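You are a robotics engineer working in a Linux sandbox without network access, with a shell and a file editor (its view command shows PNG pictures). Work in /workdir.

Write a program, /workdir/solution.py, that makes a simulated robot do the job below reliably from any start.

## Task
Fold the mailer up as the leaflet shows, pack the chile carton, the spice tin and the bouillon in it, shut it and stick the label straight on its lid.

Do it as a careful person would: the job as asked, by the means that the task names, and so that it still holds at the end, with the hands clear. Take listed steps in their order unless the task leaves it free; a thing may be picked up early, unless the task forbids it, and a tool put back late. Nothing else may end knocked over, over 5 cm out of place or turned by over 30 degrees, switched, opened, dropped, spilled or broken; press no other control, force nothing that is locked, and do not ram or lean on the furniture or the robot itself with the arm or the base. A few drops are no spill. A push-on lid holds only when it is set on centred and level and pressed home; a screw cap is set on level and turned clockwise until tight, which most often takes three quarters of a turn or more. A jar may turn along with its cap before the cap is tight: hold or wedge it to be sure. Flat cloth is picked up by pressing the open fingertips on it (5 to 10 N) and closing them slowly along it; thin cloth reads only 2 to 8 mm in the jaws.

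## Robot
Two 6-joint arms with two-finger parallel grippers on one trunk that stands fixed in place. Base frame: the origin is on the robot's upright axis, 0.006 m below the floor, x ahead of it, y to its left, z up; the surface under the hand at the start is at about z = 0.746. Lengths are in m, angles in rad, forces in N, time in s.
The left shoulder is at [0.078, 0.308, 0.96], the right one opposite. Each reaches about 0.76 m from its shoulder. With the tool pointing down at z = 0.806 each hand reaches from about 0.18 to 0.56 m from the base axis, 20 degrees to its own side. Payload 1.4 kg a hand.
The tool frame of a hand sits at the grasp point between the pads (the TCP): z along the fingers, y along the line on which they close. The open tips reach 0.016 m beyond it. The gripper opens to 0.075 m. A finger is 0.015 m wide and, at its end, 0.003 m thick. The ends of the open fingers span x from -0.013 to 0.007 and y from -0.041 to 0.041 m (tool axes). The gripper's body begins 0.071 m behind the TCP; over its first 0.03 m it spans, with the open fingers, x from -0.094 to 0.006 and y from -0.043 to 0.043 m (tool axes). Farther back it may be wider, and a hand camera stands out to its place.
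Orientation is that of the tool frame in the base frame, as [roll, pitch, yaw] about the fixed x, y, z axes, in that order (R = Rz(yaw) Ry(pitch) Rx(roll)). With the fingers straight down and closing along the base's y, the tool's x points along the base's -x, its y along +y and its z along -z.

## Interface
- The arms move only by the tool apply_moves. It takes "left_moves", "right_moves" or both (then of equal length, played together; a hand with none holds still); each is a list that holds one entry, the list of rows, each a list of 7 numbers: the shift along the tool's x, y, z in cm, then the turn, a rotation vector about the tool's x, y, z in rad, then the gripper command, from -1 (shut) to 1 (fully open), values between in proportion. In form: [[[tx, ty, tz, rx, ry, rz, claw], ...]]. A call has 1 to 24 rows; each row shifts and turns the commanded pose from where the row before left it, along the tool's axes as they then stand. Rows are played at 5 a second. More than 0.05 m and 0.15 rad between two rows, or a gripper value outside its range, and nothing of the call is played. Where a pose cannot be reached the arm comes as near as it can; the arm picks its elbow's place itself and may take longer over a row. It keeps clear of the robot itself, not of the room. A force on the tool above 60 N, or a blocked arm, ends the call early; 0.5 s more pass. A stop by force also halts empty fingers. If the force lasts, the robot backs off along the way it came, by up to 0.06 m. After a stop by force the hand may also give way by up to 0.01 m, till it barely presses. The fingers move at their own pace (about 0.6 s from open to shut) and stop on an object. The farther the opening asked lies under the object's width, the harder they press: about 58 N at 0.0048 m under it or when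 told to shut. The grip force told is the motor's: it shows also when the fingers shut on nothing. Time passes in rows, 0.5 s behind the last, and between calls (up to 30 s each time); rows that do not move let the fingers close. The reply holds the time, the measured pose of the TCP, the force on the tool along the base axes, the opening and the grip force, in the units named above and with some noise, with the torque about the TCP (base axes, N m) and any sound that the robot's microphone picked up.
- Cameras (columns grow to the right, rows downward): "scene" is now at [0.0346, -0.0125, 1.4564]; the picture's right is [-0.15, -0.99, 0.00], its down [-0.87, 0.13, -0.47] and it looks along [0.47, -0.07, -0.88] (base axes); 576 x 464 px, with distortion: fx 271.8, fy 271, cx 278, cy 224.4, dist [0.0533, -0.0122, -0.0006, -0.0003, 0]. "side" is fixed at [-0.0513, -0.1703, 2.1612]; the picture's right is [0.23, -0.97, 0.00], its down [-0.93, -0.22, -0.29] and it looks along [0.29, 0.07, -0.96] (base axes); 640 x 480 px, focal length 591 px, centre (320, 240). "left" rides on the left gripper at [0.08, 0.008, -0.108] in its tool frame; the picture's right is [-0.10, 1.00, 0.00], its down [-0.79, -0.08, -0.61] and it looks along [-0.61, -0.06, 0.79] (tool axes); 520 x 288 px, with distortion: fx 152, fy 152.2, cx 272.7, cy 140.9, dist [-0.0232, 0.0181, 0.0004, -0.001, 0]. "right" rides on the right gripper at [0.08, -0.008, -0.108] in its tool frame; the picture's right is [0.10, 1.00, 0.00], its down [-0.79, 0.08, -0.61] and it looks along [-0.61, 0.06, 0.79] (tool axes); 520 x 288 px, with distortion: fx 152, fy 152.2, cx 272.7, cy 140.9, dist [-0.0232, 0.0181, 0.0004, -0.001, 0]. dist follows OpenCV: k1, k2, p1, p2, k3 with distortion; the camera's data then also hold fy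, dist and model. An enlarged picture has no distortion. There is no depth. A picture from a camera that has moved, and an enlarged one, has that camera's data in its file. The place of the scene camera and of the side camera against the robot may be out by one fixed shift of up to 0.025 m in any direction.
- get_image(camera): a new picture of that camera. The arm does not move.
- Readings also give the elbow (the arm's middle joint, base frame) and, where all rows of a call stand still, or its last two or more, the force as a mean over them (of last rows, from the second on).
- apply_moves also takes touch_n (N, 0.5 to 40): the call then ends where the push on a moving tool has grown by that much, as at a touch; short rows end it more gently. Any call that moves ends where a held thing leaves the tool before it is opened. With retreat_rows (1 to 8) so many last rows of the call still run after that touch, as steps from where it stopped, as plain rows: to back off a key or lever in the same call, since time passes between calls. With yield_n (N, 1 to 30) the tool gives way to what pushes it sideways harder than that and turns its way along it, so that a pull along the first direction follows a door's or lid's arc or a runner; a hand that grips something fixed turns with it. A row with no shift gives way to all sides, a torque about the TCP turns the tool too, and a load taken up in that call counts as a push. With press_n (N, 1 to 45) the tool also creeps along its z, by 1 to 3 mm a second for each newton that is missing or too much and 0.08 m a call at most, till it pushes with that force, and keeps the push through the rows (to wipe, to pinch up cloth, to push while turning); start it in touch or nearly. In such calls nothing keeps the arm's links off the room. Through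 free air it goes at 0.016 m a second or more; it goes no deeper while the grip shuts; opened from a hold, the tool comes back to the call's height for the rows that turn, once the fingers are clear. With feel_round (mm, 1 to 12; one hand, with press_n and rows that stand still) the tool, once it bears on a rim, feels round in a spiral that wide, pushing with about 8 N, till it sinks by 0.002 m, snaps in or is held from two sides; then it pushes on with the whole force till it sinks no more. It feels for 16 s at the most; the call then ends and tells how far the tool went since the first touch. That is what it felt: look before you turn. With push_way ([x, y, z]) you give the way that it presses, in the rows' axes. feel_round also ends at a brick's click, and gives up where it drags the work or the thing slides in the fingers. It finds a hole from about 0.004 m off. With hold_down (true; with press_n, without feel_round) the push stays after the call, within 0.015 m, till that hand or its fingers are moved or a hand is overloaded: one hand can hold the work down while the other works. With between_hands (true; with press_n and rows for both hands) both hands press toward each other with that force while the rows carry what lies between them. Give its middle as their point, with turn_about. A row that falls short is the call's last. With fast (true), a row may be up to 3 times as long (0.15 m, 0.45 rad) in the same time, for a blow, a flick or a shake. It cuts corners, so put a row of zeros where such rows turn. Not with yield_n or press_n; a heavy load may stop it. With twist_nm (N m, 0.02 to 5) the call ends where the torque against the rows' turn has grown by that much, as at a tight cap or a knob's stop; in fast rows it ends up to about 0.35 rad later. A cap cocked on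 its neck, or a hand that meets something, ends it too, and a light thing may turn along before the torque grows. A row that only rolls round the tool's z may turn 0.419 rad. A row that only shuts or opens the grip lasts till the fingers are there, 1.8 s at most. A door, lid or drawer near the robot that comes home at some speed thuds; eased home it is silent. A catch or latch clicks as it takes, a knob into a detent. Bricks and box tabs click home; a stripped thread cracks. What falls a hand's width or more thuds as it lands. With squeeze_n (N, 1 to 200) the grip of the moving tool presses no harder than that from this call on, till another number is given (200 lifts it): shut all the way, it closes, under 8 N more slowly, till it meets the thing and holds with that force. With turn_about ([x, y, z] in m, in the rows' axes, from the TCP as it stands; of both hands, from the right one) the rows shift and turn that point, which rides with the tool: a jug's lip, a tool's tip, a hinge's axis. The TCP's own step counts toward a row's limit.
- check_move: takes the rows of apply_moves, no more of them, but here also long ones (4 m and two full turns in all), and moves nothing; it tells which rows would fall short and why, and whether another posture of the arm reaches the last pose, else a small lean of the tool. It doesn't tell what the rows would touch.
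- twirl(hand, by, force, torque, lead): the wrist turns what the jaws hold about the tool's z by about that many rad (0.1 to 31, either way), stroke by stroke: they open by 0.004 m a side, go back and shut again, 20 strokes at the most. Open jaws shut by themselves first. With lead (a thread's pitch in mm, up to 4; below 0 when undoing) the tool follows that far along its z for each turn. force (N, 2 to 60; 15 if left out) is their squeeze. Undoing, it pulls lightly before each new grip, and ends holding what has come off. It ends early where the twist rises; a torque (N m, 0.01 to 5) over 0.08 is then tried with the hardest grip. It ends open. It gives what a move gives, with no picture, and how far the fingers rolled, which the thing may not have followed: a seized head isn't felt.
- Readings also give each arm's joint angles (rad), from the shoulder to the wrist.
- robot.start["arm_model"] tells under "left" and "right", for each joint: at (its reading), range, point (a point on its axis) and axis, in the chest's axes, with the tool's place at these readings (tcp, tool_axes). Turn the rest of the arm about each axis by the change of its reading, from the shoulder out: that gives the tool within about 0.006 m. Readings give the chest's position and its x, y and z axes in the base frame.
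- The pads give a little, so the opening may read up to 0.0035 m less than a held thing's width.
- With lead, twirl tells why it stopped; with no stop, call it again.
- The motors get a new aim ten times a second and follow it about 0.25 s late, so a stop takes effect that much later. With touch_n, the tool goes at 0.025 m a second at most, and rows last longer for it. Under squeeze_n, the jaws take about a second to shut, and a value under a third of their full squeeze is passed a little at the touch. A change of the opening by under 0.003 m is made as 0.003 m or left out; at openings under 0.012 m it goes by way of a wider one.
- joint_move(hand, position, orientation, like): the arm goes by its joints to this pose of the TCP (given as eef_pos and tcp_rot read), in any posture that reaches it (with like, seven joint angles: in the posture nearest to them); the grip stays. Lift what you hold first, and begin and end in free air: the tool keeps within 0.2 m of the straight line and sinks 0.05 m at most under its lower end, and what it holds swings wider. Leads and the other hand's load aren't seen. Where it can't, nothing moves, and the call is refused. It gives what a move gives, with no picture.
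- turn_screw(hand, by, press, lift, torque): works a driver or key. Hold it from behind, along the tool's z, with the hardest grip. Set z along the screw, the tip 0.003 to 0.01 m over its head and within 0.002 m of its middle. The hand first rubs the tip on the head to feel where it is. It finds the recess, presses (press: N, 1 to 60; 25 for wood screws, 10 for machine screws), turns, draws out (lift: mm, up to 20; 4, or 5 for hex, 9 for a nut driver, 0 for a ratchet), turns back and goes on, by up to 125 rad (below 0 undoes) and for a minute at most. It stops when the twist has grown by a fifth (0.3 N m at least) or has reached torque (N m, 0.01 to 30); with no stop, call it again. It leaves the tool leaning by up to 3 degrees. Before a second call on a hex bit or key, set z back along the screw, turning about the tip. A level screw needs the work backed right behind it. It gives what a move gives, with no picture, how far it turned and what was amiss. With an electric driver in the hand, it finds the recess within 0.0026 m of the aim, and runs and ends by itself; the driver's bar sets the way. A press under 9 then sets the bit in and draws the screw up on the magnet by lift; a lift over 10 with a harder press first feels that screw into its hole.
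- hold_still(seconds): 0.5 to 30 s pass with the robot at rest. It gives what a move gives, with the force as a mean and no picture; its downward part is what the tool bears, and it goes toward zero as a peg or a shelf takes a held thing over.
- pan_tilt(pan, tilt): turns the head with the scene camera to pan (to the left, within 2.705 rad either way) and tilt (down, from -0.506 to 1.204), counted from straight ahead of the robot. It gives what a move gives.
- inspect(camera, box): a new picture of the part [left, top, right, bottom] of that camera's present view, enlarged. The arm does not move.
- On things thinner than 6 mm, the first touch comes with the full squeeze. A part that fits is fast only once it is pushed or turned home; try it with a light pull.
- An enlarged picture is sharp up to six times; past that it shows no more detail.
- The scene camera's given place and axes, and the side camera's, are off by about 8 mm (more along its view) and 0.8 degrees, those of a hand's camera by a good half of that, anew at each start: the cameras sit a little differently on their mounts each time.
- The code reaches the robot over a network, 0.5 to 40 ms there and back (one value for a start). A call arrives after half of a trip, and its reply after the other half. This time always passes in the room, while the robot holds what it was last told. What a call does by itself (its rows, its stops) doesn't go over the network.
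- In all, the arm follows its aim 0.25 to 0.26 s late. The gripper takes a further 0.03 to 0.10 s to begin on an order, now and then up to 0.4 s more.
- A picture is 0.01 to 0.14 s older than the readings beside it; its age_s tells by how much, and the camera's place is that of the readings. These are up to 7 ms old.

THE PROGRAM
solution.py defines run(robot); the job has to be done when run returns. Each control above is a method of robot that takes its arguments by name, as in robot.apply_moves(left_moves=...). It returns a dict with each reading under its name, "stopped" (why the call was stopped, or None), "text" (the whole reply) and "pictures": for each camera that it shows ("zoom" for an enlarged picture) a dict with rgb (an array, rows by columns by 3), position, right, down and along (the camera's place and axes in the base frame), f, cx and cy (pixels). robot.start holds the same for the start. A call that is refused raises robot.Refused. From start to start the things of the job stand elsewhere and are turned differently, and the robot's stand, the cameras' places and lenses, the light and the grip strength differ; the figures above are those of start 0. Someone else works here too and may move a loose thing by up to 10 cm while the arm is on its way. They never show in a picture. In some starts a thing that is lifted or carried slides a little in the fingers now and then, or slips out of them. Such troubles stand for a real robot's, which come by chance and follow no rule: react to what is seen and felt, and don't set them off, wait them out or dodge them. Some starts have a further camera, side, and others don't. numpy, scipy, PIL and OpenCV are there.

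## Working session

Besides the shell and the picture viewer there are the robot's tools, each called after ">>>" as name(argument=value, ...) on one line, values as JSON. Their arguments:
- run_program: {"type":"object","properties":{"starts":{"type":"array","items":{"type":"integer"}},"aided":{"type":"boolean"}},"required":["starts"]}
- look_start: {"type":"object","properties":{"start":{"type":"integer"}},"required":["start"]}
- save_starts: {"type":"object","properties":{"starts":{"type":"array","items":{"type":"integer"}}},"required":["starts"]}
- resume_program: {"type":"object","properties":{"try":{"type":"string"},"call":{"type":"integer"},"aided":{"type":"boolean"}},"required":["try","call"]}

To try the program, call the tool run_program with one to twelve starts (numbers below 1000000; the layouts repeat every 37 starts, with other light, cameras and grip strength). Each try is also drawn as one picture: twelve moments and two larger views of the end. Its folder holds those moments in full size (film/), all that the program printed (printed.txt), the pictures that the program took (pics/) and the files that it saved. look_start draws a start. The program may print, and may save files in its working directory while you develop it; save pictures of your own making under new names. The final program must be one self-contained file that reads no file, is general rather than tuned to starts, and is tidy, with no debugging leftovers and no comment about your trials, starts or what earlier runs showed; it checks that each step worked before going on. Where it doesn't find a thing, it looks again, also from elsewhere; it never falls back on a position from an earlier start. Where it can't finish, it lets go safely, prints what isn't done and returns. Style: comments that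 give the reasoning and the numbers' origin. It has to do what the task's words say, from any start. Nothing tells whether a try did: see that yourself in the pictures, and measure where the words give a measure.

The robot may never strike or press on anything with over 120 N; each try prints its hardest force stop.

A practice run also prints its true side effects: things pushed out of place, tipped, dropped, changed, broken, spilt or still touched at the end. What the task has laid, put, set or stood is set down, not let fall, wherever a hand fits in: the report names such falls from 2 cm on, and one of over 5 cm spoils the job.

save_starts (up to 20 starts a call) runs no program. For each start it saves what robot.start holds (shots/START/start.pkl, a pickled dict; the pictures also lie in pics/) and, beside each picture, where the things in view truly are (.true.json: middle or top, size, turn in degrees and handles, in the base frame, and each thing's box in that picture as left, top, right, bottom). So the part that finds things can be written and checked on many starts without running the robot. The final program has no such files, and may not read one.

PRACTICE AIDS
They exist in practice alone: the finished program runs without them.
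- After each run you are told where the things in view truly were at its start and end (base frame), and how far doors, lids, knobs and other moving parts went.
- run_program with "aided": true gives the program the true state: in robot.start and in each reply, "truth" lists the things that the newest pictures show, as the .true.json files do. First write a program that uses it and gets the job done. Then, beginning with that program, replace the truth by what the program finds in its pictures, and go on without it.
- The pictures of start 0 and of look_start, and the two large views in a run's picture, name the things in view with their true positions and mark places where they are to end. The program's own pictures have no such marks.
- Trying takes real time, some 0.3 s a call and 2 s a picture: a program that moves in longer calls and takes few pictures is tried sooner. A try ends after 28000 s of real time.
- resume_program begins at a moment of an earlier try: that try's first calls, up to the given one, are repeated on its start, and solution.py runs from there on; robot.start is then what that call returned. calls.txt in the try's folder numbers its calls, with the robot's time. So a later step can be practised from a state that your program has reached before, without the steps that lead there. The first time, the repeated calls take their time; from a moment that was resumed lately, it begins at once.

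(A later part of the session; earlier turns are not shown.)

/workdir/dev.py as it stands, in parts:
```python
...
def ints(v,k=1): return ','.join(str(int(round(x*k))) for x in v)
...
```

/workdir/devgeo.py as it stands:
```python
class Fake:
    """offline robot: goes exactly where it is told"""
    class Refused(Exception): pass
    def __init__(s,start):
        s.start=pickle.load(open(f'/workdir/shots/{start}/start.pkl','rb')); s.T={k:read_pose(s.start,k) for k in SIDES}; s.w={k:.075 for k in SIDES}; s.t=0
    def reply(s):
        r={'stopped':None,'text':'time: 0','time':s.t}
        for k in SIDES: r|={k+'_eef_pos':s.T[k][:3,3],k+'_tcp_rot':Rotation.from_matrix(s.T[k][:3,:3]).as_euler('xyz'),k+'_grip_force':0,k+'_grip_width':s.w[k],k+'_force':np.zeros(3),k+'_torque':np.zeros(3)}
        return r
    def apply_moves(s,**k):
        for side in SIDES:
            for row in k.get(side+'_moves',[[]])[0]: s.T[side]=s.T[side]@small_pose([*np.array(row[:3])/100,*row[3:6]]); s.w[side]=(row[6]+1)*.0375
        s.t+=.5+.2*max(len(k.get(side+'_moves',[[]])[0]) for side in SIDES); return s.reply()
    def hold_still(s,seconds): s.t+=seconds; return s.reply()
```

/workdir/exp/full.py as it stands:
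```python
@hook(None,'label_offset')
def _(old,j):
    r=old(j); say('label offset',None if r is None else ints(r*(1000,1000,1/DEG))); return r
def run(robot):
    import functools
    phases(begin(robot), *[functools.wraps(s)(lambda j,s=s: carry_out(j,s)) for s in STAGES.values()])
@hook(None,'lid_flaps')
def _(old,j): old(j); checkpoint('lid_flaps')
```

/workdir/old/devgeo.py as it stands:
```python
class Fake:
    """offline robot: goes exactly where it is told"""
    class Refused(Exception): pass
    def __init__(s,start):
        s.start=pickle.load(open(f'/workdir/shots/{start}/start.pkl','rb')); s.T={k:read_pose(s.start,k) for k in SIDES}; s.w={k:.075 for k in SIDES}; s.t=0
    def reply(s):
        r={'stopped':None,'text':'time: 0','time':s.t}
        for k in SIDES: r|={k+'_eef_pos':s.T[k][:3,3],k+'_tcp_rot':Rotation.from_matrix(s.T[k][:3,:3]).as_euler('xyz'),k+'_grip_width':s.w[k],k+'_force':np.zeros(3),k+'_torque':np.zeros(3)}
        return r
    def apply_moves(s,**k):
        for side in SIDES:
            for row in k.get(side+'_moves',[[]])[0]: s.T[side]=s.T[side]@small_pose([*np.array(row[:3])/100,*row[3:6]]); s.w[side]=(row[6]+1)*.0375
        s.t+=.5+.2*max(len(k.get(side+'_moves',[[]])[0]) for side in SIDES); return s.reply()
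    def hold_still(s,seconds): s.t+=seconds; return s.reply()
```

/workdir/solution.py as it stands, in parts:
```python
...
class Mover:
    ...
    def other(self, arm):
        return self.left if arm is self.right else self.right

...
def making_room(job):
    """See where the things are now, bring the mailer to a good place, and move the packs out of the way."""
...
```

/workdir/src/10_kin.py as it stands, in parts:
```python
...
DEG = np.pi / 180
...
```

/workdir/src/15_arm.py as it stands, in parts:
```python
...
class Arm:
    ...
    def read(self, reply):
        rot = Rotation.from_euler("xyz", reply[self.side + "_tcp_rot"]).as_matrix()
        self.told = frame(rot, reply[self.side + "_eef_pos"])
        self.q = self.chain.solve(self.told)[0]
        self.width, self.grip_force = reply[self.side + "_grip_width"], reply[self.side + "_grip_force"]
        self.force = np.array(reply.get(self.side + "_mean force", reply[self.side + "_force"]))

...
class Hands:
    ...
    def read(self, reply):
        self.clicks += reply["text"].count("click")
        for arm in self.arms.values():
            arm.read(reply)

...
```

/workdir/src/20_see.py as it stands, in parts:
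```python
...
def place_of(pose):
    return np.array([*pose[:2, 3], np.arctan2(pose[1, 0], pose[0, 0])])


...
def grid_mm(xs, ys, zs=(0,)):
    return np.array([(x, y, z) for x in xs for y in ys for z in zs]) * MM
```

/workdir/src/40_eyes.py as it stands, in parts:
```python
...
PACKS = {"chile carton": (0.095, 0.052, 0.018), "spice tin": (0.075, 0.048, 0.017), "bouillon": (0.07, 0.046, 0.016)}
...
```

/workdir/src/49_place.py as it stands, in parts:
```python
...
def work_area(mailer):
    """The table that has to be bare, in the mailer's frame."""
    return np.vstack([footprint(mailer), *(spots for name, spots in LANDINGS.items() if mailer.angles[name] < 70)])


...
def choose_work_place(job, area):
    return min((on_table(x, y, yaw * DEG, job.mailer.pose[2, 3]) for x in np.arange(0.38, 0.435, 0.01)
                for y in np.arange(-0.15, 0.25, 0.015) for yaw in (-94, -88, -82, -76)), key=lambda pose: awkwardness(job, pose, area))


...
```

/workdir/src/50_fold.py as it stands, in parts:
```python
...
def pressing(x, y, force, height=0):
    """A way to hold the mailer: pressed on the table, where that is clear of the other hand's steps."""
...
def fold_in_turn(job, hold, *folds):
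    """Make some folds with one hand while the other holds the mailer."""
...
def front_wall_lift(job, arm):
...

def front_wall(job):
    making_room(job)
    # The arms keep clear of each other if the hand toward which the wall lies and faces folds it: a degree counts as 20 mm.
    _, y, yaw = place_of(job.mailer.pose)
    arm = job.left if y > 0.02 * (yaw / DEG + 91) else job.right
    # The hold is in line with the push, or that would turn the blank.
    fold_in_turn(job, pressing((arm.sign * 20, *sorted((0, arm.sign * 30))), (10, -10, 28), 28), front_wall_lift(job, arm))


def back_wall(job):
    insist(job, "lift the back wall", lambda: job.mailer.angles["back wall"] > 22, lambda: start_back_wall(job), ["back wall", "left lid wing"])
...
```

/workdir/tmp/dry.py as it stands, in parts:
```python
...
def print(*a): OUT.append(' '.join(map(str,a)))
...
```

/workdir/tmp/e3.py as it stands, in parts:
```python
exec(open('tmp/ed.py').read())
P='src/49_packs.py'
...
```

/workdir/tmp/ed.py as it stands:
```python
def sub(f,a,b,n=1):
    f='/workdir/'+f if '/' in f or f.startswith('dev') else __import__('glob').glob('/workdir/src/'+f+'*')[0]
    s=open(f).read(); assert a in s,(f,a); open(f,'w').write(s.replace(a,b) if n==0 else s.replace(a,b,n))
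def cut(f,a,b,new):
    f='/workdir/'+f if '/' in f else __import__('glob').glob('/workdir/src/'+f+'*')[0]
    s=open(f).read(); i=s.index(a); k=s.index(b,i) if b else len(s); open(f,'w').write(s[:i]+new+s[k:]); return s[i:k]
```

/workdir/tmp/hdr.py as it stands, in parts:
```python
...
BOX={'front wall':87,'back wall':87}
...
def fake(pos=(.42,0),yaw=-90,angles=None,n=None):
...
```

```bash
cd /workdir; cat src/60_lid.py | cut -c1-170; grep "^place\|^>>\|^==\|^plan . stop_f\|^plan . flap\|^plan . wing\|^plan . lid" runs/103_start70/log.txt | cut -c1-150 | uniq | tail -40
```

```text
# ------------------------------------------------------------------- the lid

def flap_turn(job, arm, name, farthest, rest, **free):
    """Take a flap of the lid between the fingers and turn it: a push against its unbroken crease would fold the lid instead."""
    mailer = job.mailer

    def make(x, lean, y=291, give=0):
        def at(angle, off=0, load=0, **more):
            folds = {name: angle, "lid": mailer.angles["lid"] - give * load}
            rot = turn(EZ, -arm.sign * lean * DEG) @ pointing(-EY, arm.sign * EX)
            pose = mailer.pose @ mailer.folded(folds)[name] @ frame(rot, np.array([arm.sign * x, y, 0]) * MM)
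            # The tuck flap would take the lid along, so that is pushed back meanwhile, by `give` degrees.
            return Step(pose @ frame(pos=-off * MM * EZ), mailer.way((give and 2.2 + give / 13) * load * EY), folds=folds, **more)

        now = mailer.angles[name]
        *turning, last = (at(angle, load=1, opening=0) for angle in np.linspace(now + 30, farthest + 6 * fold.tries, 4))
        return [at(now, 55, opening=0.06), at(now), *turning, *last.held(5), at(rest), at(rest, opening=0.04, rows=4), at(rest, 55)]

    def play(job, arm, steps):
        job.move(arm, steps[:1])
        job.grip(arm, 30)
        job.move(arm, steps[1:])
        arm.holding = False

    fold = Fold(arm, make, {name: 70}, {name: rest}, rest - 12, play, lean=(70, 30, 90), **free)
    return fold


def wing_push(job, arm):
    """Push a wing farther round by its middle. It is to rest square: under 85 degrees it would catch on the side wall,
    and over 100 it would come down on the packs."""
    mailer, name = job.mailer, arm.side + " lid wing"

    def make(**leans):
        def behind(angle, load=0.0, off=0):
            # The lid gives way to the push, and the finger has to follow or it would slide past the crease.
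            folds = {name: angle, "lid": mailer.angles["lid"] + load * np.interp(angle, (60, 95, 150), (9, 0, -7 - deeper))}
            wing = mailer.folded(folds)[name]
            at = carry(wing, np.array([arm.sign * np.interp(angle, (40, 100), (134, 129)), 200, -6]) * MM) / MM
            return Step(mailer.hand(at, swayed(arm, leans, angle / 160), (0, 0, off)), mailer.way(2.2 * load * wing[:3, 2]), 0,
                        3, folds | {name: max(angle, now)})

        now = mailer.angles[name]
        deeper = (0, 0.3, 0.8)[fold.tries % 3] * np.clip(87 - now, 0, 16)      # a degree of the lid makes about one of the wing's rest
        *pushes, last = (behind(angle, min((angle - now) / 35, 1)) for angle in np.linspace(now + 15, 158, 7))
        return [behind(now - 25, off=45), behind(now - 25), *pushes, *last.held(8), behind(125, 0.4), behind(75), behind(70, off=45)]

    def play(job, arm, steps):
        job.move(arm, steps)
        fold.least = max(90 - 3 * fold.tries, 82)      # the pictures tell a wing's angle only to some degrees

    fold = Fold(arm, make, {name: 12}, {name: 90}, 95, play, **swaying(out=(55, 20, 85), back=(0, -25, 45), spin=(0, -90, 130)))
    return fold


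def lid_flaps(job):
    # Resting at about 64 degrees, the tuck flap will press on the front wall from within and so hold the lid shut.
    flap = job.easiest(flap_turn(job, arm, "tuck flap", 115, 64, x=(55, 0, 62), give=(10, 1, 20)) for arm in (job.right, job.left))[1]
    for arm, first in ((job.other(flap.arm), []), (flap.arm, [flap])):      # once bent, the flap is in the holding arm's way
        wing = flap_turn(job, arm, arm.side + " lid wing", 68, 40, x=(126, 122, 130), y=(212, 200, 222))
        # The front wall is locked by now: holding it with a lean outward would tip the box.
        fold_in_turn(job, partial(by_front_wall, upright=91, force=20), *first, wing, wing_push(job, arm))


def flap_guide(job, arm):
    """Bring the lid down with its corner between the open fingers: the rear tip bears on the lid and the front one bends the
    tuck flap. The flap's end comes level with the front wall at 64 degrees of the lid, and passes behind it if bent by over 103."""
    mailer = job.mailer
    now, rest = mailer.angles["lid"], mailer.angles["tuck flap"]

    def make(x, out):
        def on(lid, flap, behind, ahead, off=0, gap=None):
            """The tips are `behind` and `ahead` of the crease, the front one maybe `off` the flap; or the rear one is a `gap` from it."""
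            folds = {"lid": lid, "tuck flap": flap}
            top, face = (mailer.folded(folds)[name] for name in folds)
            rear, front = (carry(panel, np.array([arm.sign * x, 259 + y, -1.5 - z]) * MM) for panel, y, z in ((top, -behind, 0), (face, ahead, off)))
            gap = rear - front if gap is None else gap
            # The pushes that balance both creases (N m): the flap's takes 0.08 and 0.0025 a degree, the lid's 0.01 a degree up to 0.3,
            # and more as the wings begin to rub.
            on_flap = 0 if off else (0.08 + 0.0025 * (flap - rest)) / (ahead * MM)
            moment = min(0.01 * (lid - now), 0.3) + np.interp(lid, (45, 70), (0, 0.15))
            on_lid = max(moment / MM - on_flap * (ahead + polar(129.5, flap)[0]), 0) / (129.5 - behind)
            rot = turn(EX, np.arctan2(gap[2], gap[1])) @ leaning(arm, out, 0, 90)
            return Step(mailer.hand((front + gap / 2) / MM, rot, (6, 0, 0)), mailer.way(on_lid * top[:3, 2] + on_flap * face[:3, 2]),
                        np.linalg.norm(gap), 3, folds)

        # At first the front tip works alone, and the lid follows by about half of what the flap is bent.
        first, second = (on(max(now, min(now + lid, 54)), rest + flap, 0, 44, off, 0.066 * EY) for lid, flap, off in ((0, 0, 2), (10, 24, 0)))
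        bending = [on(max(lid, now, min(now + 22, 54)), *more) for lid, *more in (
            (22, 100, 20, 44), (30, 103, 24, 45), (38, 106, 28, 45), (44, 112, 32, 44), (50, 118, 37, 42), (56, 120, 40, 41),
            (62, 120, 40, 39), (68, 118, 40, 37), (74, 111, 40, 34))]
        shut = on(92, 90, 20, 0, 20)
        return [*moved([first], 0.03 * EZ), first, second, *bending, on(78, 100, 35, 15, 15),
                *Step(shut.pose, -11 * EZ, shut.opening, 8, shut.folds).held(8), shut, *moved([shut], 0.05 * EZ)]

    return Manoeuvre(arm, make, {"tuck flap": 45, "lid": 45, "front wall": 12}, x=(15, -10, 55), out=(25, 0, 50))


def stop_finger(job, arm, end, x):
    """Set the shut fingers against the front wall (`end` is -1) or the back wall (1), in line with a push that would slide the box."""
    def make(x, out, back, spin):
        return [Step(job.mailer.hand((x, end * y, z), leaning(arm, out, back, spin)), opening=0, rows=3) for y, z in ((90, 75), (90, 44), (71, 44))]

    return Manoeuvre(arm, make, dict.fromkeys(("lid", "back wall", "front wall"), 25),
                     x=(x, x - 25, x + 25), out=(40, 0, 75), back=(10 - 10 * end, -20, 45), spin=(70, -90, 130))


def lid_press(job, arm):
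    """Press the lid's front edge down."""
    def make(x, out, back, spin):
        above, on, down, off = (job.mailer.hand((arm.sign * x, *at), leaning(arm, out, back, spin)) for at in (
            (-42, 140), (-48, 85), (-50, 65), (-50, 140)))
        return [Step(above, opening=0), Step(on, -4 * EZ, rows=8, folds={"lid": 82}), Step(down, rows=6, folds={"lid": 92}),
                *Step(down, -11 * EZ, rows=3, folds={"lid": 92}).held(8), Step(down, NO_PUSH, rows=3, folds={"lid": 92}), Step(off, rows=5)]

    return Manoeuvre(arm, make, dict.fromkeys(PANELS, 15), x=(0, -10, 60), out=(10, 0, 50), back=(5, -10, 35), spin=(20, -60, 130))


def tuck_in(job):
    """The box is light: the guiding hand first draws it forward and later pushes it back, unless the other hand is in the way."""
    def guided(steps, end, later=[]):
        above, near, on = job.steps_for(stop_finger(job, other, end, arm.sign * guide.settings["x"]), [Step(arm.goal), *steps, *later])
        job.reach(other, above)
        job.move(other, [near, on], rest=0)
        axes, leads[other] = mailer.pose[:3, :3].T, np.zeros(3)
        for step in steps:
            job.bear_on({arm: step, other: on}, {arm: np.diag((0.6, 1, 1)) @ axes, other: axes[1:2]}, leads)
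            if np.linalg.norm((step.pose - arm.pose)[:3, 3]) > 0.014 and np.linalg.norm(leads[arm]) > 0.025:
                raise Trouble("the lid has caught on a wall")
        for step in later:
            job.rub({arm: step, other: on})
        job.move(other, [near], rest=0)

    guide, mailer, leads = job.easiest(flap_guide(job, arm) for arm in (job.right, job.left))[1], job.mailer, {}
    arm, other, before = guide.arm, job.other(guide.arm), mailer.angles["lid"]
    job.reach(arm, guide.steps()[0])
    job.look_if_still()
    steps, job.steadying = guide.steps(), other
    job.move(arm, steps[:1])
    job.hands.settle(arm)
    change = next(count for count, step in enumerate(steps[1:], 2) if step.folds["lid"] >= 38)      # only then is there room behind the lid
    try:
        job.move(arm, steps[1:2], rest=0)
        if change > 2:
            guided(steps[2:change], -1)
            job.park(other)
            job.look()
            mailer.angles |= steps[change - 1].folds
            steps = guide.steps()
        guided(steps[change:12], 1, steps[12:])
    except Trouble:     # the lid's corner is still between the fingers, and would be dragged along
        job.rub({arm: Step(arm.pose, NO_PUSH, 0.075, 4)})
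        job.rub({arm: Step(frame(steps[0].pose[:3, :3], (*arm.pose[:2, 3], job.room.table + 0.24)), rows=12)})
        mailer.angles |= {"lid": max(before, 0.55 * mailer.angles["lid"]), "tuck flap": 70}
        raise
    mailer.angles |= {"lid": 91, "tuck flap": 90}


def keep_shut(job):
    """The pictures tell the lid's angle only to some degrees, so it is pressed at least once."""
    press = job.easiest(lid_press(job, arm) for arm in (job.left, job.right))[1]
    insist(job, "shut the lid", lambda: press.performed and job.mailer.angles["lid"] > 86, lambda: job.perform(press), ["lid"])


def shutting(job):
    def attempt():
        if job.mailer.angles["lid"] < 25:      # farther down, the lid covers the front wall by which the mailer is held
            lid_flaps(job)
        tuck_in(job)

    # Unless the flap holds it from within, the lid springs back to about 60 degrees.
    insist(job, "tuck in the flap", lambda: job.mailer.angles["lid"] > 76, attempt, ["lid", "tuck flap"], tries=4)
    job.hiding = []
    job.covered |= {"tuck flap", "left lid wing", "right lid wing"}
    job.mailer.angles |= {"left lid wing": 90, "right lid wing": 90}
    with suppress(Trouble):     # a lid that stays a little ajar can still take the label, and is pressed again at the end
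        keep_shut(job)


== getting_ready call 102 t120 cpu9
place 38,22,-76
>> While trying to move the spice tin out of the way: out of reach.
>> While trying to move the spice tin out of the way: stopped in row 10 (left hand): the held thing left the tool; the commanded pose is now the measu
>> While trying to fold the front wall: that is out of reach.
>> While trying to fold the front wall: the finger has run ahead and may have slipped off.
== front_wall call 328 t476 cpu77
== back_wall call 378 t605 cpu92
place 39,24,-94
>> While trying to move the spice tin out of the way: the spice tin has moved.
== ears call 497 t820 cpu134
place 41,13,-88
== sides call 638 t1100 cpu172
== packing call 789 t1302 cpu194
place 41,10,-88
== lid_flaps call 871 t1526 cpu216
plan r stop_finger x=6 out=49 back=5 spin=39 | label feeder:3 B:4 lid:8 (5s)
>> Trying once more: could not shut the lid.
```

```bash
cd /workdir; cat > tmp/pl.py <<'E'
exec(open('/workdir/tmp/hdr.py').read())
old=awkwardness
BOXROOM=grid_mm((-150,150),(90,120))
def new(job,pose,area): return old(job,pose,np.vstack([area,BOXROOM]))
for n in eval(sys.argv[1]):
    j=fake(None,n=n); [j.room.things.pop(k) for k in PACKS]; r=[]
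    awkwardness=old; r.append(ints(place_of(choose_work_place(j,work_area(j.mailer)))*(100,100,1/DEG)))
    j.mailer.angles|=BOX
    for awkwardness in (old,new): r.append(ints(place_of(choose_work_place(j,work_area(j.mailer)))*(100,100,1/DEG)))
    if r[1]!=r[2]: print(n,ints(place_of(j.room.things['label feeder'].pose)*(100,100,1/DEG)),*r,flush=True)
E
time (python3 tmp/pl.py "range(0,37,2)" > tmp/d0.txt 2>&1 & python3 tmp/pl.py "range(1,37,2)" > tmp/d1.txt 2>&1; wait); cat tmp/d0.txt tmp/d1.txt | sort -n | cut -c1-200 | head -40
```

```text
place 38,18,-88
place 38,24,-76
place 40,-2,-88
place 40,0,-88
place 40,0,-88
place 40,1,-88
place 40,10,-88
place 40,10,-88
place 40,12,-88
place 40,12,-88
place 40,3,-88
place 40,6,-88
place 40,6,-88
place 41,0,-88
place 41,0,-88
place 41,0,-88
place 41,0,-88
place 41,0,-88
place 41,0,-88
place 41,0,-88
place 41,0,-88
place 41,0,-88
place 41,0,-88
place 41,0,-88
place 41,0,-88
place 41,0,-88
place 41,0,-88
place 41,0,-88
place 41,0,-88
place 41,0,-88
place 41,0,-88
place 41,0,-88
place 41,0,-88
place 41,0,-88
place 41,0,-88
place 41,0,-88
place 41,0,-88
place 41,0,-88
place 41,0,-88
place 41,0,-88
real	0m12.407s
user	0m23.590s
sys	0m0.168s
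```

```bash
cd /workdir; cat tmp/d0.txt tmp/d1.txt | grep -v "^place" | sort -n | cut -c1-200 | head -40
```

```text
2 38,-32,-75 41,10,-88 41,7,-88 41,9,-88
8 52,-23,-65 41,16,-88 41,6,-88 41,7,-88
14 31,-50,-77 41,7,-88 41,0,-88 41,3,-88
15 49,-40,-74 41,9,-88 41,0,-88 40,0,-88
16 60,-26,-108 40,10,-88 41,3,-88 41,4,-88
18 58,-27,-57 41,10,-88 41,0,-88 41,3,-88
19 48,-30,-80 41,9,-88 41,0,-88 41,1,-88
20 55,-31,-114 40,10,-88 41,0,-88 41,1,-88
25 57,-13,-40 41,18,-88 40,6,-88 41,12,-88
26 27,-37,-98 41,6,-88 41,0,-88 41,1,-88
28 45,-33,-48 41,12,-88 40,0,-88 40,-2,-88
29 53,-28,-67 40,12,-88 41,1,-88 40,3,-88
31 42,-41,-94 41,7,-88 41,0,-88 41,4,-88
34 45,-35,-126 41,9,-88 41,0,-88 40,1,-88
```

```bash
cd /workdir; sed -i 's/if r\[1\]!=r\[2\]: print/if r[1]!=r[2] or n==33: print/' tmp/pl.py; python3 tmp/pl.py "[33]" | tail -4; grep -n "FEEDER_SIZE =" src/*.py; grep "tuck_in\|guided\|!!" runs/103_start70/log.txt | cut -c1-170 | tail -32
```

```text
place 38,24,-76
place 41,13,-88
33 48,-11,-102 38,24,-76 41,13,-88 41,13,-88
src/40_eyes.py:5:FEEDER_SIZE = (0.12, 0.118, 0.075)
!! 531 squeeze heard: click, click
!! 629 squeeze heard: click, click
875 tuck_in l-10,67,250 e0,-3,-3 f0,2,0 |
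879 tuck_in l-10,67,220 e-1,-1,2 f2,5,2 |
882 guided r1,-71,44 e-1,-1,-1 f1,-2,2 | CAR406,193,757/-176/0 TIN409,142,757/-177/0
883 guided l-10,37,192 e-3,-1,-2 f0,3,2 r1,-71,44 e-1,-1,-2 f2,-2,1 | MAI405,138,747/-86/0 BOU415,84,756/2/0 lid8 tuck89
884 guided l-10,3,166 e-3,0,0 f0,2,4 r1,-71,44 e-1,-1,-2 f2,-2,1 | lid21 tuck102
885 guided l-10,-9,154 e-3,-1,1 f0,2,4 r1,-71,44 e-1,-1,-2 f2,-2,1 | lid28
886 guided l-10,-19,140 e-2,2,3 f0,1,4 r1,-71,44 e-1,-1,-2 f2,-2,1 | MAI408,137,747/-86/0 CAR409,192,757/-176/0 TIN413,141,757/-177/0 BOU419,83,756/2/0 lid36 tuck105
887 guided l-10,-20,138 e-2,3,4 f-1,1,4 r1,-71,44 e-1,-1,-2 f2,-2,1 | MAI410,137,747/-86/0 CAR411,192,757/-176/0 TIN414,141,757/-177/0 BOU420,83,756/2/0
888 guided r1,-90,44 e1,0,-6 f-2,1,-1 |
893 guided travel | TIN415,141,757/-177/0 BOU421,83,756/2/0 B91
894 guided r6,71,44 e4,7,-7 f-3,7,-1 | MAI408,136,747/-87/0 CAR411,191,757/-178/0 TIN413,140,757/-178/0 BOU418,82,756/1/0
895 guided l-10,-24,126 e-4,-3,1 f0,0,4 w44.5/2 r6,71,44 e3,8,-6 f-2,7,-1 | MAI410,136,747/-88/0 CAR413,191,757/-178/0 TIN415,140,757/-179/0 BOU419,82,756/0/0 lid45 tuck1
896 guided l-9,-21,127 e-4,-4,-4 f-1,-5,4 w44.5/2 r6,65,44 e3,14,-4 f-3,7,-1 | MAI411,136,747/-89/0 CAR414,191,757/-179/0 TIN416,140,757/-179/0 BOU419,81,756/0/0 lid47 tu
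897 guided l-8,-19,131 e-6,-7,-7 f-1,-4,1 r6,59,44 e4,17,-2 f-2,7,-1 | MAI409,136,747/-90/0 CAR414,190,757/-179/0 TIN414,140,757/180/0 BOU417,81,756/-1/0
898 guided l-7,-17,135 e-7,-9,-9 f-1,-4,2 r6,55,44 e4,20,-2 f-2,7,-1 | MAI408,136,747/-90/0 CAR413,190,757/-180/0 TIN414,140,757/179/0 BOU416,81,756/-2/0
899 guided l-6,-17,126 e-7,-10,-10 f-1,-2,5 r6,53,44 e5,22,-1 f-2,7,-1 | MAI407,135,747/-91/0 CAR414,190,757/180/0 lid51 tuck120 Rw94
900 guided l-6,-17,126 e-7,-10,-11 f-1,-3,5 w42.8/2 r6,50,44 e5,23,-1 f-2,8,-1 | TIN413,140,757/179/0 BOU415,81,756/-2/0
901 guided l-6,-20,116 e-8,-9,-8 f-1,0,3 w42.8/2 r6,50,44 e5,23,-1 f-1,7,0 | CAR414,190,757/179/0 lid55
902 guided l-6,-24,107 e-8,-7,-7 f-1,-1,3 w41.2/2 r6,50,44 e5,23,-1 f-1,7,-1 | CAR413,190,757/179/0 lid60 tuck125
903 guided l-6,-28,97 e-8,-5,-9 f-1,-3,6 w41.2/3 r6,50,44 e5,23,-1 f-1,7,0 | lid67
904 guided l-6,-32,88 e-9,0,-5 f-1,-3,5 w42.8/2 r6,50,44 e5,23,-1 f-1,7,0 | MAI407,136,747/-91/0 lid70 tuck128
905 guided l-5,-38,86 e-10,3,-3 f0,1,1 w42.8/2 r6,50,44 e3,21,0 f-1,6,0 | MAI405,137,747/-91/0 CAR412,191,757/179/0 TIN412,141,757/179/0 BOU414,82,756/-2/0
906 guided l-4,-41,83 e-11,6,-1 f-1,0,3 w42.8/2 r6,50,44 e2,21,0 f-2,6,0 | MAI404,137,747/-91/0 CAR411,191,757/179/0 TIN411,141,757/179/0 BOU413,82,756/-2/0
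907 guided l-3,-44,81 e-12,8,-1 f-1,-1,4 w43.1/3 r6,50,44 e2,21,0 f-1,6,0 |
908 guided l-10,-52,83 e-4,-6,-6 f0,-1,3 r6,71,44 e1,-1,-2 f3,-5,1 | MAI392,135,747/-89/0 CAR397,189,757/-179/0 TIN399,139,757/-179/0 BOU402,80,756/-1/0 lid80 tuck98
909 guided l-10,-64,63 e-2,2,5 f-2,-1,14 r6,71,44 e1,-1,-2 f3,-5,1 | MAI394,134,747/-89/0 CAR399,189,757/-178/0 TIN400,138,757/-179/0 BOU404,80,756/0/0 lid88 tuck91
911 guided l-10,-64,63 e-2,2,5 f-2,-1,15 r6,71,44 e1,-1,-2 f3,-5,1 |
912 guided l-10,-64,63 e-1,2,5 f-2,-2,9 r6,71,44 e1,-1,-2 f3,-5,1 | CAR399,188,757/-178/0 TIN401,138,757/-179/0 BOU405,79,756/0/0
913 guided l-10,-64,113 e-4,-5,-6 f0,0,-1 r6,71,44 e1,-1,-2 f3,-5,1 | TIN400,138,757/-179/0 BOU404,80,756/0/0 lid81 tuck97
914 guided r6,90,44 e-2,3,0 f2,-5,1 |
```

```bash
cd /workdir; grep -n "^def insist" -A26 src/47_job.py | cut -c1-170; sed -n 140,225p src/45_move.py | cut -c1-170
```

```text
123:def insist(job, what, done, act, creases=(), tries=3):
124-    """Do a step, and again as long as the pictures do not show it done. `creases` are those that it may move."""
125-    for _ in range(tries):
126-        if done():
127-            return
128-        try:
129-            act()
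130-        except Trouble as trouble:
131-            print(f"While trying to {what}: {trouble}.")
132-        job.withdraw(job.left, job.right)
133-        job.look({name: job.mailer.angles[name] for name in creases})
134-    if not done():
135-        raise Trouble(f"could not {what}")
136-
137-
138-def survey(job):
139-    """Find everything roughly, with the hands out of the view."""
140-    job.hands.move({arm: Step(job.rest_pose(arm), opening=0) for arm in (job.left, job.right)}, pace=0.04, by_joints=True)
141-    job.hands.robot.pan_tilt(pan=0, tilt=1.05)
142-    job.wait(1)
143-    for camera in job.lookouts():
144-        score, job.mailer.pose = seek_mailer(job.eyes.view(camera), job.mailer, ANYWHERE)
145-        if score > 0.65:
146-            break
147-    else:
148-        raise Trouble("the flat mailer is not to be seen")
149-    job.find_leaflet()
    def withdraw(self, *arms):
        """Let go and park; a hand that holds the mailer down goes last. An arm that is stopped tries again after the other."""
        for arm in 3 * sorted(arms, key=lambda arm: arm is self.steadying):
            if not self.parked(arm):
                self.let_go(arm)
                with suppress(Trouble):
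                    self.park(arm)
        if not all(map(self.parked, arms)):
            raise Trouble("the arms cannot get clear")

    def move_both(self, paths, **options):
        if min(arm.roughly(step.pose)[1] for arm, steps in paths.items() for step in steps) < -0.08:
            raise Trouble("that is out of reach")
        stopped = self.hands.move(paths, **options)
        if stopped:
            self.room.caution += 5 * MM * ("meet" in stopped or "reach" in stopped)
            raise Trouble(stopped)

    def move(self, arm, steps, **options):
        self.move_both({arm: steps}, **options)

    def rub(self, steps):
        """Take one step with card sliding between the fingers, which the robot takes for a lost load and stops."""
        for _ in range(4):
            try:
                return self.move_both({arm: [step] for arm, step in steps.items()})
            except Trouble as trouble:
                if "left the tool" not in str(trouble):
                    raise

    def bear_on(self, steps, ways, leads):
        """Take a step with one or both arms against springs of uncertain force. The arms are soft, so each aims
        ahead by its lead; that grows here as long as the hand is found off along one of its ways."""
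        for _ in range(4):
            self.rub({arm: moved([step], leads.setdefault(arm, np.zeros(3)))[0] for arm, step in steps.items()})
            short = {arm: ways[arm] @ (step.pose - arm.pose)[:3, 3] for arm, step in steps.items()}
            off = [arm for arm in steps if np.abs(short[arm]).max() > 2.8 * MM]
            if not off:
                break
            for arm in off:     # correcting all of it would make the joints hunt
                leads[arm] = np.clip(leads[arm] + 0.7 * np.clip(short[arm], -9 * MM, 9 * MM) @ ways[arm], -0.028, 0.028)
        for step in steps.values():
            self.mailer.angles |= step.folds or {}

    def perform(self, manoeuvre):
        first, *steps = self.steps_for(manoeuvre)
        self.reach(manoeuvre.arm, first)
        self.move(manoeuvre.arm, steps, rest=0)
        manoeuvre.performed = True
        self.park(manoeuvre.arm)

    def grip(self, arm, force):
        arm.claw, arm.holding = -1.0, True
        self.move(arm, [Step(arm.goal, rows=5)], squeeze_n=force)

    def clasp(self, arm, width):
        """Grip a carton lightly. Under a limit on their squeeze the fingers close in jumps of 3 or 4 mm, and a carton may crack
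        when a jump ends over 2 mm deep in it. So they jump again and again, each time from 2 mm over where they got to,
        and from 3 mm once they are about to touch."""
        def aim(opening, rows, squeeze):
            arm.claw = claw_for(opening)
            return self.hands.move({arm: Step(arm.goal, rows=rows)}, rest=0, squeeze_n=squeeze)

        arm.holding = True
        for count in range(22):
            near = count < 18 and (arm.width < width + 0.9 * MM or arm.grip_force > 0.8)
            start = min(arm.width + (3 if near else 2) * MM, width + 5 * MM)        # a carton that lies askew is up to 3 mm wider
            aim(start + 7 * MM, 3, 2)
            aim(start, 3, 200)
            stopped = aim(start - 2.4 * MM, 8, 2)
            # It may yet come square between the fingers, so a barely touching grip does only if it is square already.
            firm = arm.grip_force > 3.2 or arm.width > start - 2.4 * MM or arm.width < width + 0.4 * MM
            gripped = (1.8 if count < 10 else 1.3) < arm.grip_force < 15 and arm.width < start - 1.5 * MM
            if firm and gripped and not stopped or not width - 1.5 * MM < arm.width < width + 6 * MM:
                break

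    def release(self, arm, steps):
        """Open the fingers, and only then lift the limit on their squeeze, which makes them slow and inexact."""
        self.hands.move({arm: steps}, rest=0)
        self.hands.move({arm: Step(arm.goal)}, rest=0, squeeze_n=200)
        arm.holding = False

    def wait(self, seconds):
        self.hands.robot.hold_still(seconds=seconds)
```

```bash
cd /workdir; python3 - <<'E'
exec(open('tmp/ed.py').read())
sub('50','''def front_wall(job):
    making_room(job)
''','''def front_wall(job):
    def fold_with(arm):
        # The hold is in line with the push, or that would turn the blank.
        fold_in_turn(job, pressing((arm.sign * 20, *sorted((0, arm.sign * 30))), (10, -10, 28), 28), front_wall_lift(job, arm))

    making_room(job)
''')
sub('50','''    # The hold is in line with the push, or that would turn the blank.
    fold_in_turn(job, pressing((arm.sign * 20, *sorted((0, arm.sign * 30))), (10, -10, 28), 28), front_wall_lift(job, arm))


def back_wall''','''    try:
        fold_with(arm)
    except Trouble:     # far to one side, the wall may lie beyond that hand's reach
        fold_with(job.other(arm))


def back_wall''')
E
grep -n "^def front_wall(" -A16 src/50_fold.py; ./mk exp/full.py; python3 -c "import ast;ast.parse(open('solution.py').read())"
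```

```text
425:def front_wall(job):
426-    def fold_with(arm):
427-        # The hold is in line with the push, or that would turn the blank.
428-        fold_in_turn(job, pressing((arm.sign * 20, *sorted((0, arm.sign * 30))), (10, -10, 28), 28), front_wall_lift(job, arm))
429-
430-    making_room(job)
431-    # The arms keep clear of each other if the hand toward which the wall lies and faces folds it: a degree counts as 20 mm.
432-    _, y, yaw = place_of(job.mailer.pose)
433-    arm = job.left if y > 0.02 * (yaw / DEG + 91) else job.right
434-    try:
435-        fold_with(arm)
436-    except Trouble:     # far to one side, the wall may lie beyond that hand's reach
437-        fold_with(job.other(arm))
438-
439-
440-def back_wall(job):
441-    insist(job, "lift the back wall", lambda: job.mailer.angles["back wall"] > 22, lambda: start_back_wall(job), ["back wall", "left lid wing"])
```

>>> run_program(starts=[144,181,218,255,137,174,136,173,119,113,147,127], aided=true)

```text
start 144: the program ran to its end; ended at 2297 s after 1244 calls; force stops 0; side effects: none; picture: runs/108_start144/film.png
truly, at the start (base frame, m): mailer middle [0.257, 0.107, 0.747], turned -87.0 degrees; chile carton middle [0.297, 0.568, 0.754], turned -107.0 degrees; mailer inside top [0.261, 0.107, 0.748], turned -87.0 degrees; spice tin middle [0.222, 0.402, 0.754], turned -86.0 degrees; bouillon middle [0.3, -0.209, 0.753], turned 1.0 degrees; label middle [0.448, -0.101, 0.821], turned -102.0 degrees; mailer left inner wall middle [0.247, 0.311, 0.747], turned to 0.0 degrees (shut 90.0, open 0.0); mailer left wall top middle [0.249, 0.277, 0.747], turned to 0.0 degrees (shut 90.0, open 0.0); mailer left outer wall middle [0.251, 0.242, 0.747], turned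 to 0.0 degrees (shut 90.0, open 0.0); mailer left back ear middle [0.347, 0.241, 0.747], turned to 0.0 degrees (shut 90.0, open 0.0); mailer left front ear middle [0.154, 0.232, 0.747], turned to -0.0 degrees (shut 90.0, open 0.0); mailer left lid wing middle [0.447, 0.232, 0.747], turned to 0.0 degrees (shut 90.0, open 0.0); mailer right inner wall middle [0.267, -0.097, 0.747], turned to 0.0 degrees (shut 90.0, open 0.0); mailer back wall middle [0.355, 0.112, 0.747], turned to -0.0 degrees (shut 90.0, open 0.0); label feeder middle [0.481, -0.108, 0.783], turned -102.0 degrees; mailer right wall top middle [0.265, -0.063, 0.747], turned to 0.0 degrees (shut 90.0, open 0.0)
truly, at the end (base frame, m): mailer middle [0.4, 0.11, 0.747], turned -85.0 degrees; chile carton middle [0.411, 0.169, 0.757], turned -176.0 degrees; mailer inside top [0.404, 0.111, 0.748], turned -85.0 degrees; spice tin middle [0.422, 0.113, 0.757], turned -179.0 degrees; bouillon middle [0.419, 0.054, 0.756], turned 4.0 degrees; label middle [0.401, 0.091, 0.81], turned -86.0 degrees; mailer left wall top middle [0.392, 0.21, 0.81], turned to 82.4 degrees (shut 90.0, open 0.0); mailer left front ear middle [0.355, 0.207, 0.778], turned to 89.6 degrees (shut 90.0, open 0.0); mailer left outer wall middle [0.392, 0.214, 0.779], turned to 89.6 degrees (shut 90.0, open 0.0); mailer left lid wing middle [0.392, 0.202, 0.784], turned to 89.1 degrees (shut 90.0, open 0.0); mailer left inner wall middle [0.392, 0.206, 0.78], turned to 96.9 degrees (shut 90.0, open 0.0); mailer left back ear middle [0.428, 0.213, 0.777], turned to 89.6 degrees (shut 90.0, open 0.0); mailer lid middle [0.401, 0.11, 0.808], turned to 90.8 degrees (shut 90.0, open 0.0); mailer front wall middle [0.334, 0.105, 0.778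], turned to 89.3 degrees (shut 90.0, open 0.0); mailer tuck flap middle [0.337, 0.105, 0.777], turned to 88.8 degrees (shut 90.0, open 0.0); mailer back wall middle [0.466, 0.116, 0.779], turned to 91.1 degrees (shut 90.0, open 0.0)
truly, parts that move: mailer left inner wall turns from 90 (shut) to 0 (open) degrees: 0 at the start, -1.3 to 108.2 on the way, 96.9 at the end; mailer left wall top turns from 90 (shut) to 0 (open) degrees: 0 at the start, 0 to 98.7 on the way, 82.4 at the end; mailer left outer wall turns from 90 (shut) to 0 (open) degrees: 0 at the start, -0.1 to 90.6 on the way, 89.6 at the end; mailer left back ear turns from 90 (shut) to 0 (open) degrees: 0 at the start, -18.1 to 153.2 on the way, 89.6 at the end; mailer left front ear turns from 90 (shut) to 0 (open) degrees: -0 at the start, -22 to 166.7 on the way, 89.6 at the end; mailer left lid wing turns from 90 (shut) to 0 (open) degrees: 0 at the start, 0 to 152.7 on the way, 89.1 at the end; mailer right inner wall turns from 90 (shut) to 0 (open) degrees: 0 at the start, 0 to 110.2 on the way, 99.1 at the end; mailer back wall turns from 90 (shut) to 0 (open) degrees: -0 at the start, -0 to 96.8 on the way, 91.1 at the end

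start 181: the program ran to its end; ended at 1754 s after 995 calls; force stops 0; side effects: none; picture: runs/108_start181/film.png
truly, at the start (base frame, m): mailer middle [0.257, 0.107, 0.747], turned -87.0 degrees; chile carton middle [0.297, 0.568, 0.754], turned -107.0 degrees; mailer inside top [0.261, 0.107, 0.748], turned -87.0 degrees; spice tin middle [0.222, 0.402, 0.754], turned -86.0 degrees; bouillon middle [0.3, -0.209, 0.753], turned 1.0 degrees; label middle [0.448, -0.101, 0.821], turned -102.0 degrees; mailer right outer wall middle [0.263, -0.028, 0.747], turned to 0.0 degrees (shut 90.0, open 0.0); mailer right wall top middle [0.265, -0.063, 0.747], turned to 0.0 degrees (shut 90.0, open 0.0); mailer right back ear middle [0.36, -0.018, 0.747], turned to 0.0 degrees (shut 90.0, open 0.0); mailer right inner wall middle [0.267, -0.097, 0.747], turned to 0.0 degrees (shut 90.0, open 0.0); mailer left inner wall middle [0.247, 0.311, 0.747], turned to 0.0 degrees (shut 90.0, open 0.0); mailer right front ear middle [0.167, -0.027, 0.747], turned to -0.0 degrees (shut 90.0, open 0.0); mailer left wall top middle [0.249, 0.277, 0.747], turned to 0.0 degrees (shut 90.0, open 0.0); mailer back wall middle [0.355, 0.112, 0.747], turned to -0.0 degrees (shut 90.0, open 0.0); mailer front wall middle [0.159, 0.102, 0.747], turned to 0.0 degrees (shut 90.0, open 0.0); mailer left back ear middle [0.347, 0.241, 0.747], turned to 0.0 degrees (shut 90.0, open 0.0)
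truly, at the end (base frame, m): mailer middle [0.396, 0.138, 0.747], turned -91.0 degrees; chile carton middle [0.403, 0.19, 0.757], turned 179.0 degrees; mailer inside top [0.4, 0.138, 0.748], turned -91.0 degrees; spice tin middle [0.406, 0.14, 0.757], turned -1.0 degrees; bouillon middle [0.405, 0.084, 0.756], turned -1.0 degrees; label middle [0.399, 0.119, 0.81], turned -91.0 degrees; mailer left wall top middle [0.398, 0.238, 0.811], turned to 81.1 degrees (shut 90.0, open 0.0); mailer left front ear middle [0.361, 0.239, 0.778], turned to 89.6 degrees (shut 90.0, open 0.0); mailer left outer wall middle [0.398, 0.242, 0.779], turned to 89.6 degrees (shut 90.0, open 0.0); mailer left lid wing middle [0.398, 0.231, 0.784], turned to 89.4 degrees (shut 90.0, open 0.0); mailer left inner wall middle [0.398, 0.235, 0.78], turned to 98.1 degrees (shut 90.0, open 0.0); mailer left back ear middle [0.434, 0.238, 0.777], turned to 89.6 degrees (shut 90.0, open 0.0); mailer lid middle [0.397, 0.138, 0.808], turned to 90.9 degrees (shut 90.0, open 0.0); mailer front wall middle [0.33, 0.139, 0.778], turned to 89.2 degrees (shut 90.0, open 0.0); mailer tuck flap middle [0.333, 0.139, 0.777], turned to 88.7 degrees (shut 90.0, open 0.0); mailer back wall middle [0.462, 0.137, 0.779], turned to 91.2 degrees (shut 90.0, open 0.0)
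truly, parts that move: mailer right outer wall turns from 90 (shut) to 0 (open) degrees: 0 at the start, -0.5 to 90.4 on the way, 89.6 at the end; mailer right wall top turns from 90 (shut) to 0 (open) degrees: 0 at the start, 0 to 97.8 on the way, 81.1 at the end; mailer right back ear turns from 90 (shut) to 0 (open) degrees: 0 at the start, -26.9 to 152.3 on the way, 89.6 at the end; mailer right inner wall turns from 90 (shut) to 0 (open) degrees: 0 at the start, 0 to 109.8 on the way, 98.1 at the end; mailer left inner wall turns from 90 (shut) to 0 (open) degrees: 0 at the start, 0 to 111.4 on the way, 98.1 at the end; mailer right front ear turns from 90 (shut) to 0 (open) degrees: -0 at the start, -27.9 to 157.4 on the way, 89.6 at the end; mailer left wall top turns from 90 (shut) to 0 (open) degrees: 0 at the start, 0 to 98.5 on the way, 81.1 at the end; mailer back wall turns from 90 (shut) to 0 (open) degrees: -0 at the start, -0 to 97.7 on the way, 91.2 at the end

start 218: the program ran to its end; ended at 2151 s after 1215 calls; force stops 0; side effects: none; picture: runs/108_start218/film.png
truly, at the start (base frame, m): mailer middle [0.257, 0.107, 0.747], turned -87.0 degrees; chile carton middle [0.297, 0.569, 0.754], turned -107.0 degrees; mailer inside top [0.261, 0.107, 0.748], turned -87.0 degrees; spice tin middle [0.222, 0.402, 0.754], turned -85.0 degrees; bouillon middle [0.3, -0.209, 0.753], turned 1.0 degrees; label middle [0.448, -0.101, 0.821], turned -102.0 degrees; mailer left inner wall middle [0.247, 0.311, 0.747], turned to 0.0 degrees (shut 90.0, open 0.0); mailer left wall top middle [0.249, 0.277, 0.747], turned to 0.0 degrees (shut 90.0, open 0.0); mailer left outer wall middle [0.25, 0.242, 0.747], turned to 0.0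 degrees (shut 90.0, open 0.0); mailer left back ear middle [0.347, 0.241, 0.747], turned to 0.0 degrees (shut 90.0, open 0.0); mailer left front ear middle [0.154, 0.232, 0.747], turned to -0.0 degrees (shut 90.0, open 0.0); mailer right inner wall middle [0.267, -0.097, 0.747], turned to 0.0 degrees (shut 90.0, open 0.0); mailer left lid wing middle [0.447, 0.232, 0.747], turned to 0.0 degrees (shut 90.0, open 0.0); mailer back wall middle [0.355, 0.112, 0.747], turned to -0.0 degrees (shut 90.0, open 0.0); mailer front wall middle [0.159, 0.102, 0.747], turned to 0.0 degrees (shut 90.0, open 0.0); label feeder middle [0.481, -0.108, 0.783], turned -102.0 degrees
truly, at the end (base frame, m): mailer middle [0.402, 0.135, 0.747], turned -88.0 degrees; chile carton middle [0.403, 0.191, 0.757], turned -178.0 degrees; mailer inside top [0.406, 0.135, 0.748], turned -88.0 degrees; spice tin middle [0.404, 0.136, 0.757], turned -179.0 degrees; bouillon middle [0.413, 0.078, 0.756], turned 1.0 degrees; label middle [0.405, 0.118, 0.81], turned -88.0 degrees; mailer left wall top middle [0.4, 0.235, 0.811], turned to 79.6 degrees (shut 90.0, open 0.0); mailer left front ear middle [0.363, 0.234, 0.778], turned to 89.6 degrees (shut 90.0, open 0.0); mailer left outer wall middle [0.4, 0.238, 0.779], turned to 89.7 degrees (shut 90.0, open 0.0); mailer left lid wing middle [0.399, 0.227, 0.784], turned to 90.1 degrees (shut 90.0, open 0.0); mailer left inner wall middle [0.4, 0.231, 0.78], turned to 99.7 degrees (shut 90.0, open 0.0); mailer left back ear middle [0.436, 0.236, 0.777], turned to 89.6 degrees (shut 90.0, open 0.0); mailer lid middle [0.403, 0.135, 0.808], turned to 90.9 degrees (shut 90.0, open 0.0); mailer front wall middle [0.335, 0.133, 0.778], turned to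 89.2 degrees (shut 90.0, open 0.0); mailer tuck flap middle [0.338, 0.133, 0.777], turned to 88.7 degrees (shut 90.0, open 0.0); mailer back wall middle [0.468, 0.137, 0.779], turned to 91.2 degrees (shut 90.0, open 0.0)
truly, parts that move: mailer left inner wall turns from 90 (shut) to 0 (open) degrees: 0 at the start, 0 to 110.8 on the way, 99.7 at the end; mailer left wall top turns from 90 (shut) to 0 (open) degrees: 0 at the start, 0 to 97.4 on the way, 79.6 at the end; mailer left outer wall turns from 90 (shut) to 0 (open) degrees: 0 at the start, 0 to 90.6 on the way, 89.7 at the end; mailer left back ear turns from 90 (shut) to 0 (open) degrees: 0 at the start, -25.9 to 140.8 on the way, 89.6 at the end; mailer left front ear turns from 90 (shut) to 0 (open) degrees: -0 at the start, -9.1 to 168 on the way, 89.6 at the end; mailer right inner wall turns from 90 (shut) to 0 (open) degrees: 0 at the start, 0 to 110.9 on the way, 99 at the end; mailer left lid wing turns from 90 (shut) to 0 (open) degrees: 0 at the start, 0 to 154.4 on the way, 90.1 at the end; mailer back wall turns from 90 (shut) to 0 (open) degrees: -0 at the start, -0 to 99.5 on the way, 91.2 at the end

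start 255: the program ran to its end; ended at 1739 s after 963 calls; force stops 0; side effects: none; picture: runs/108_start255/film.png
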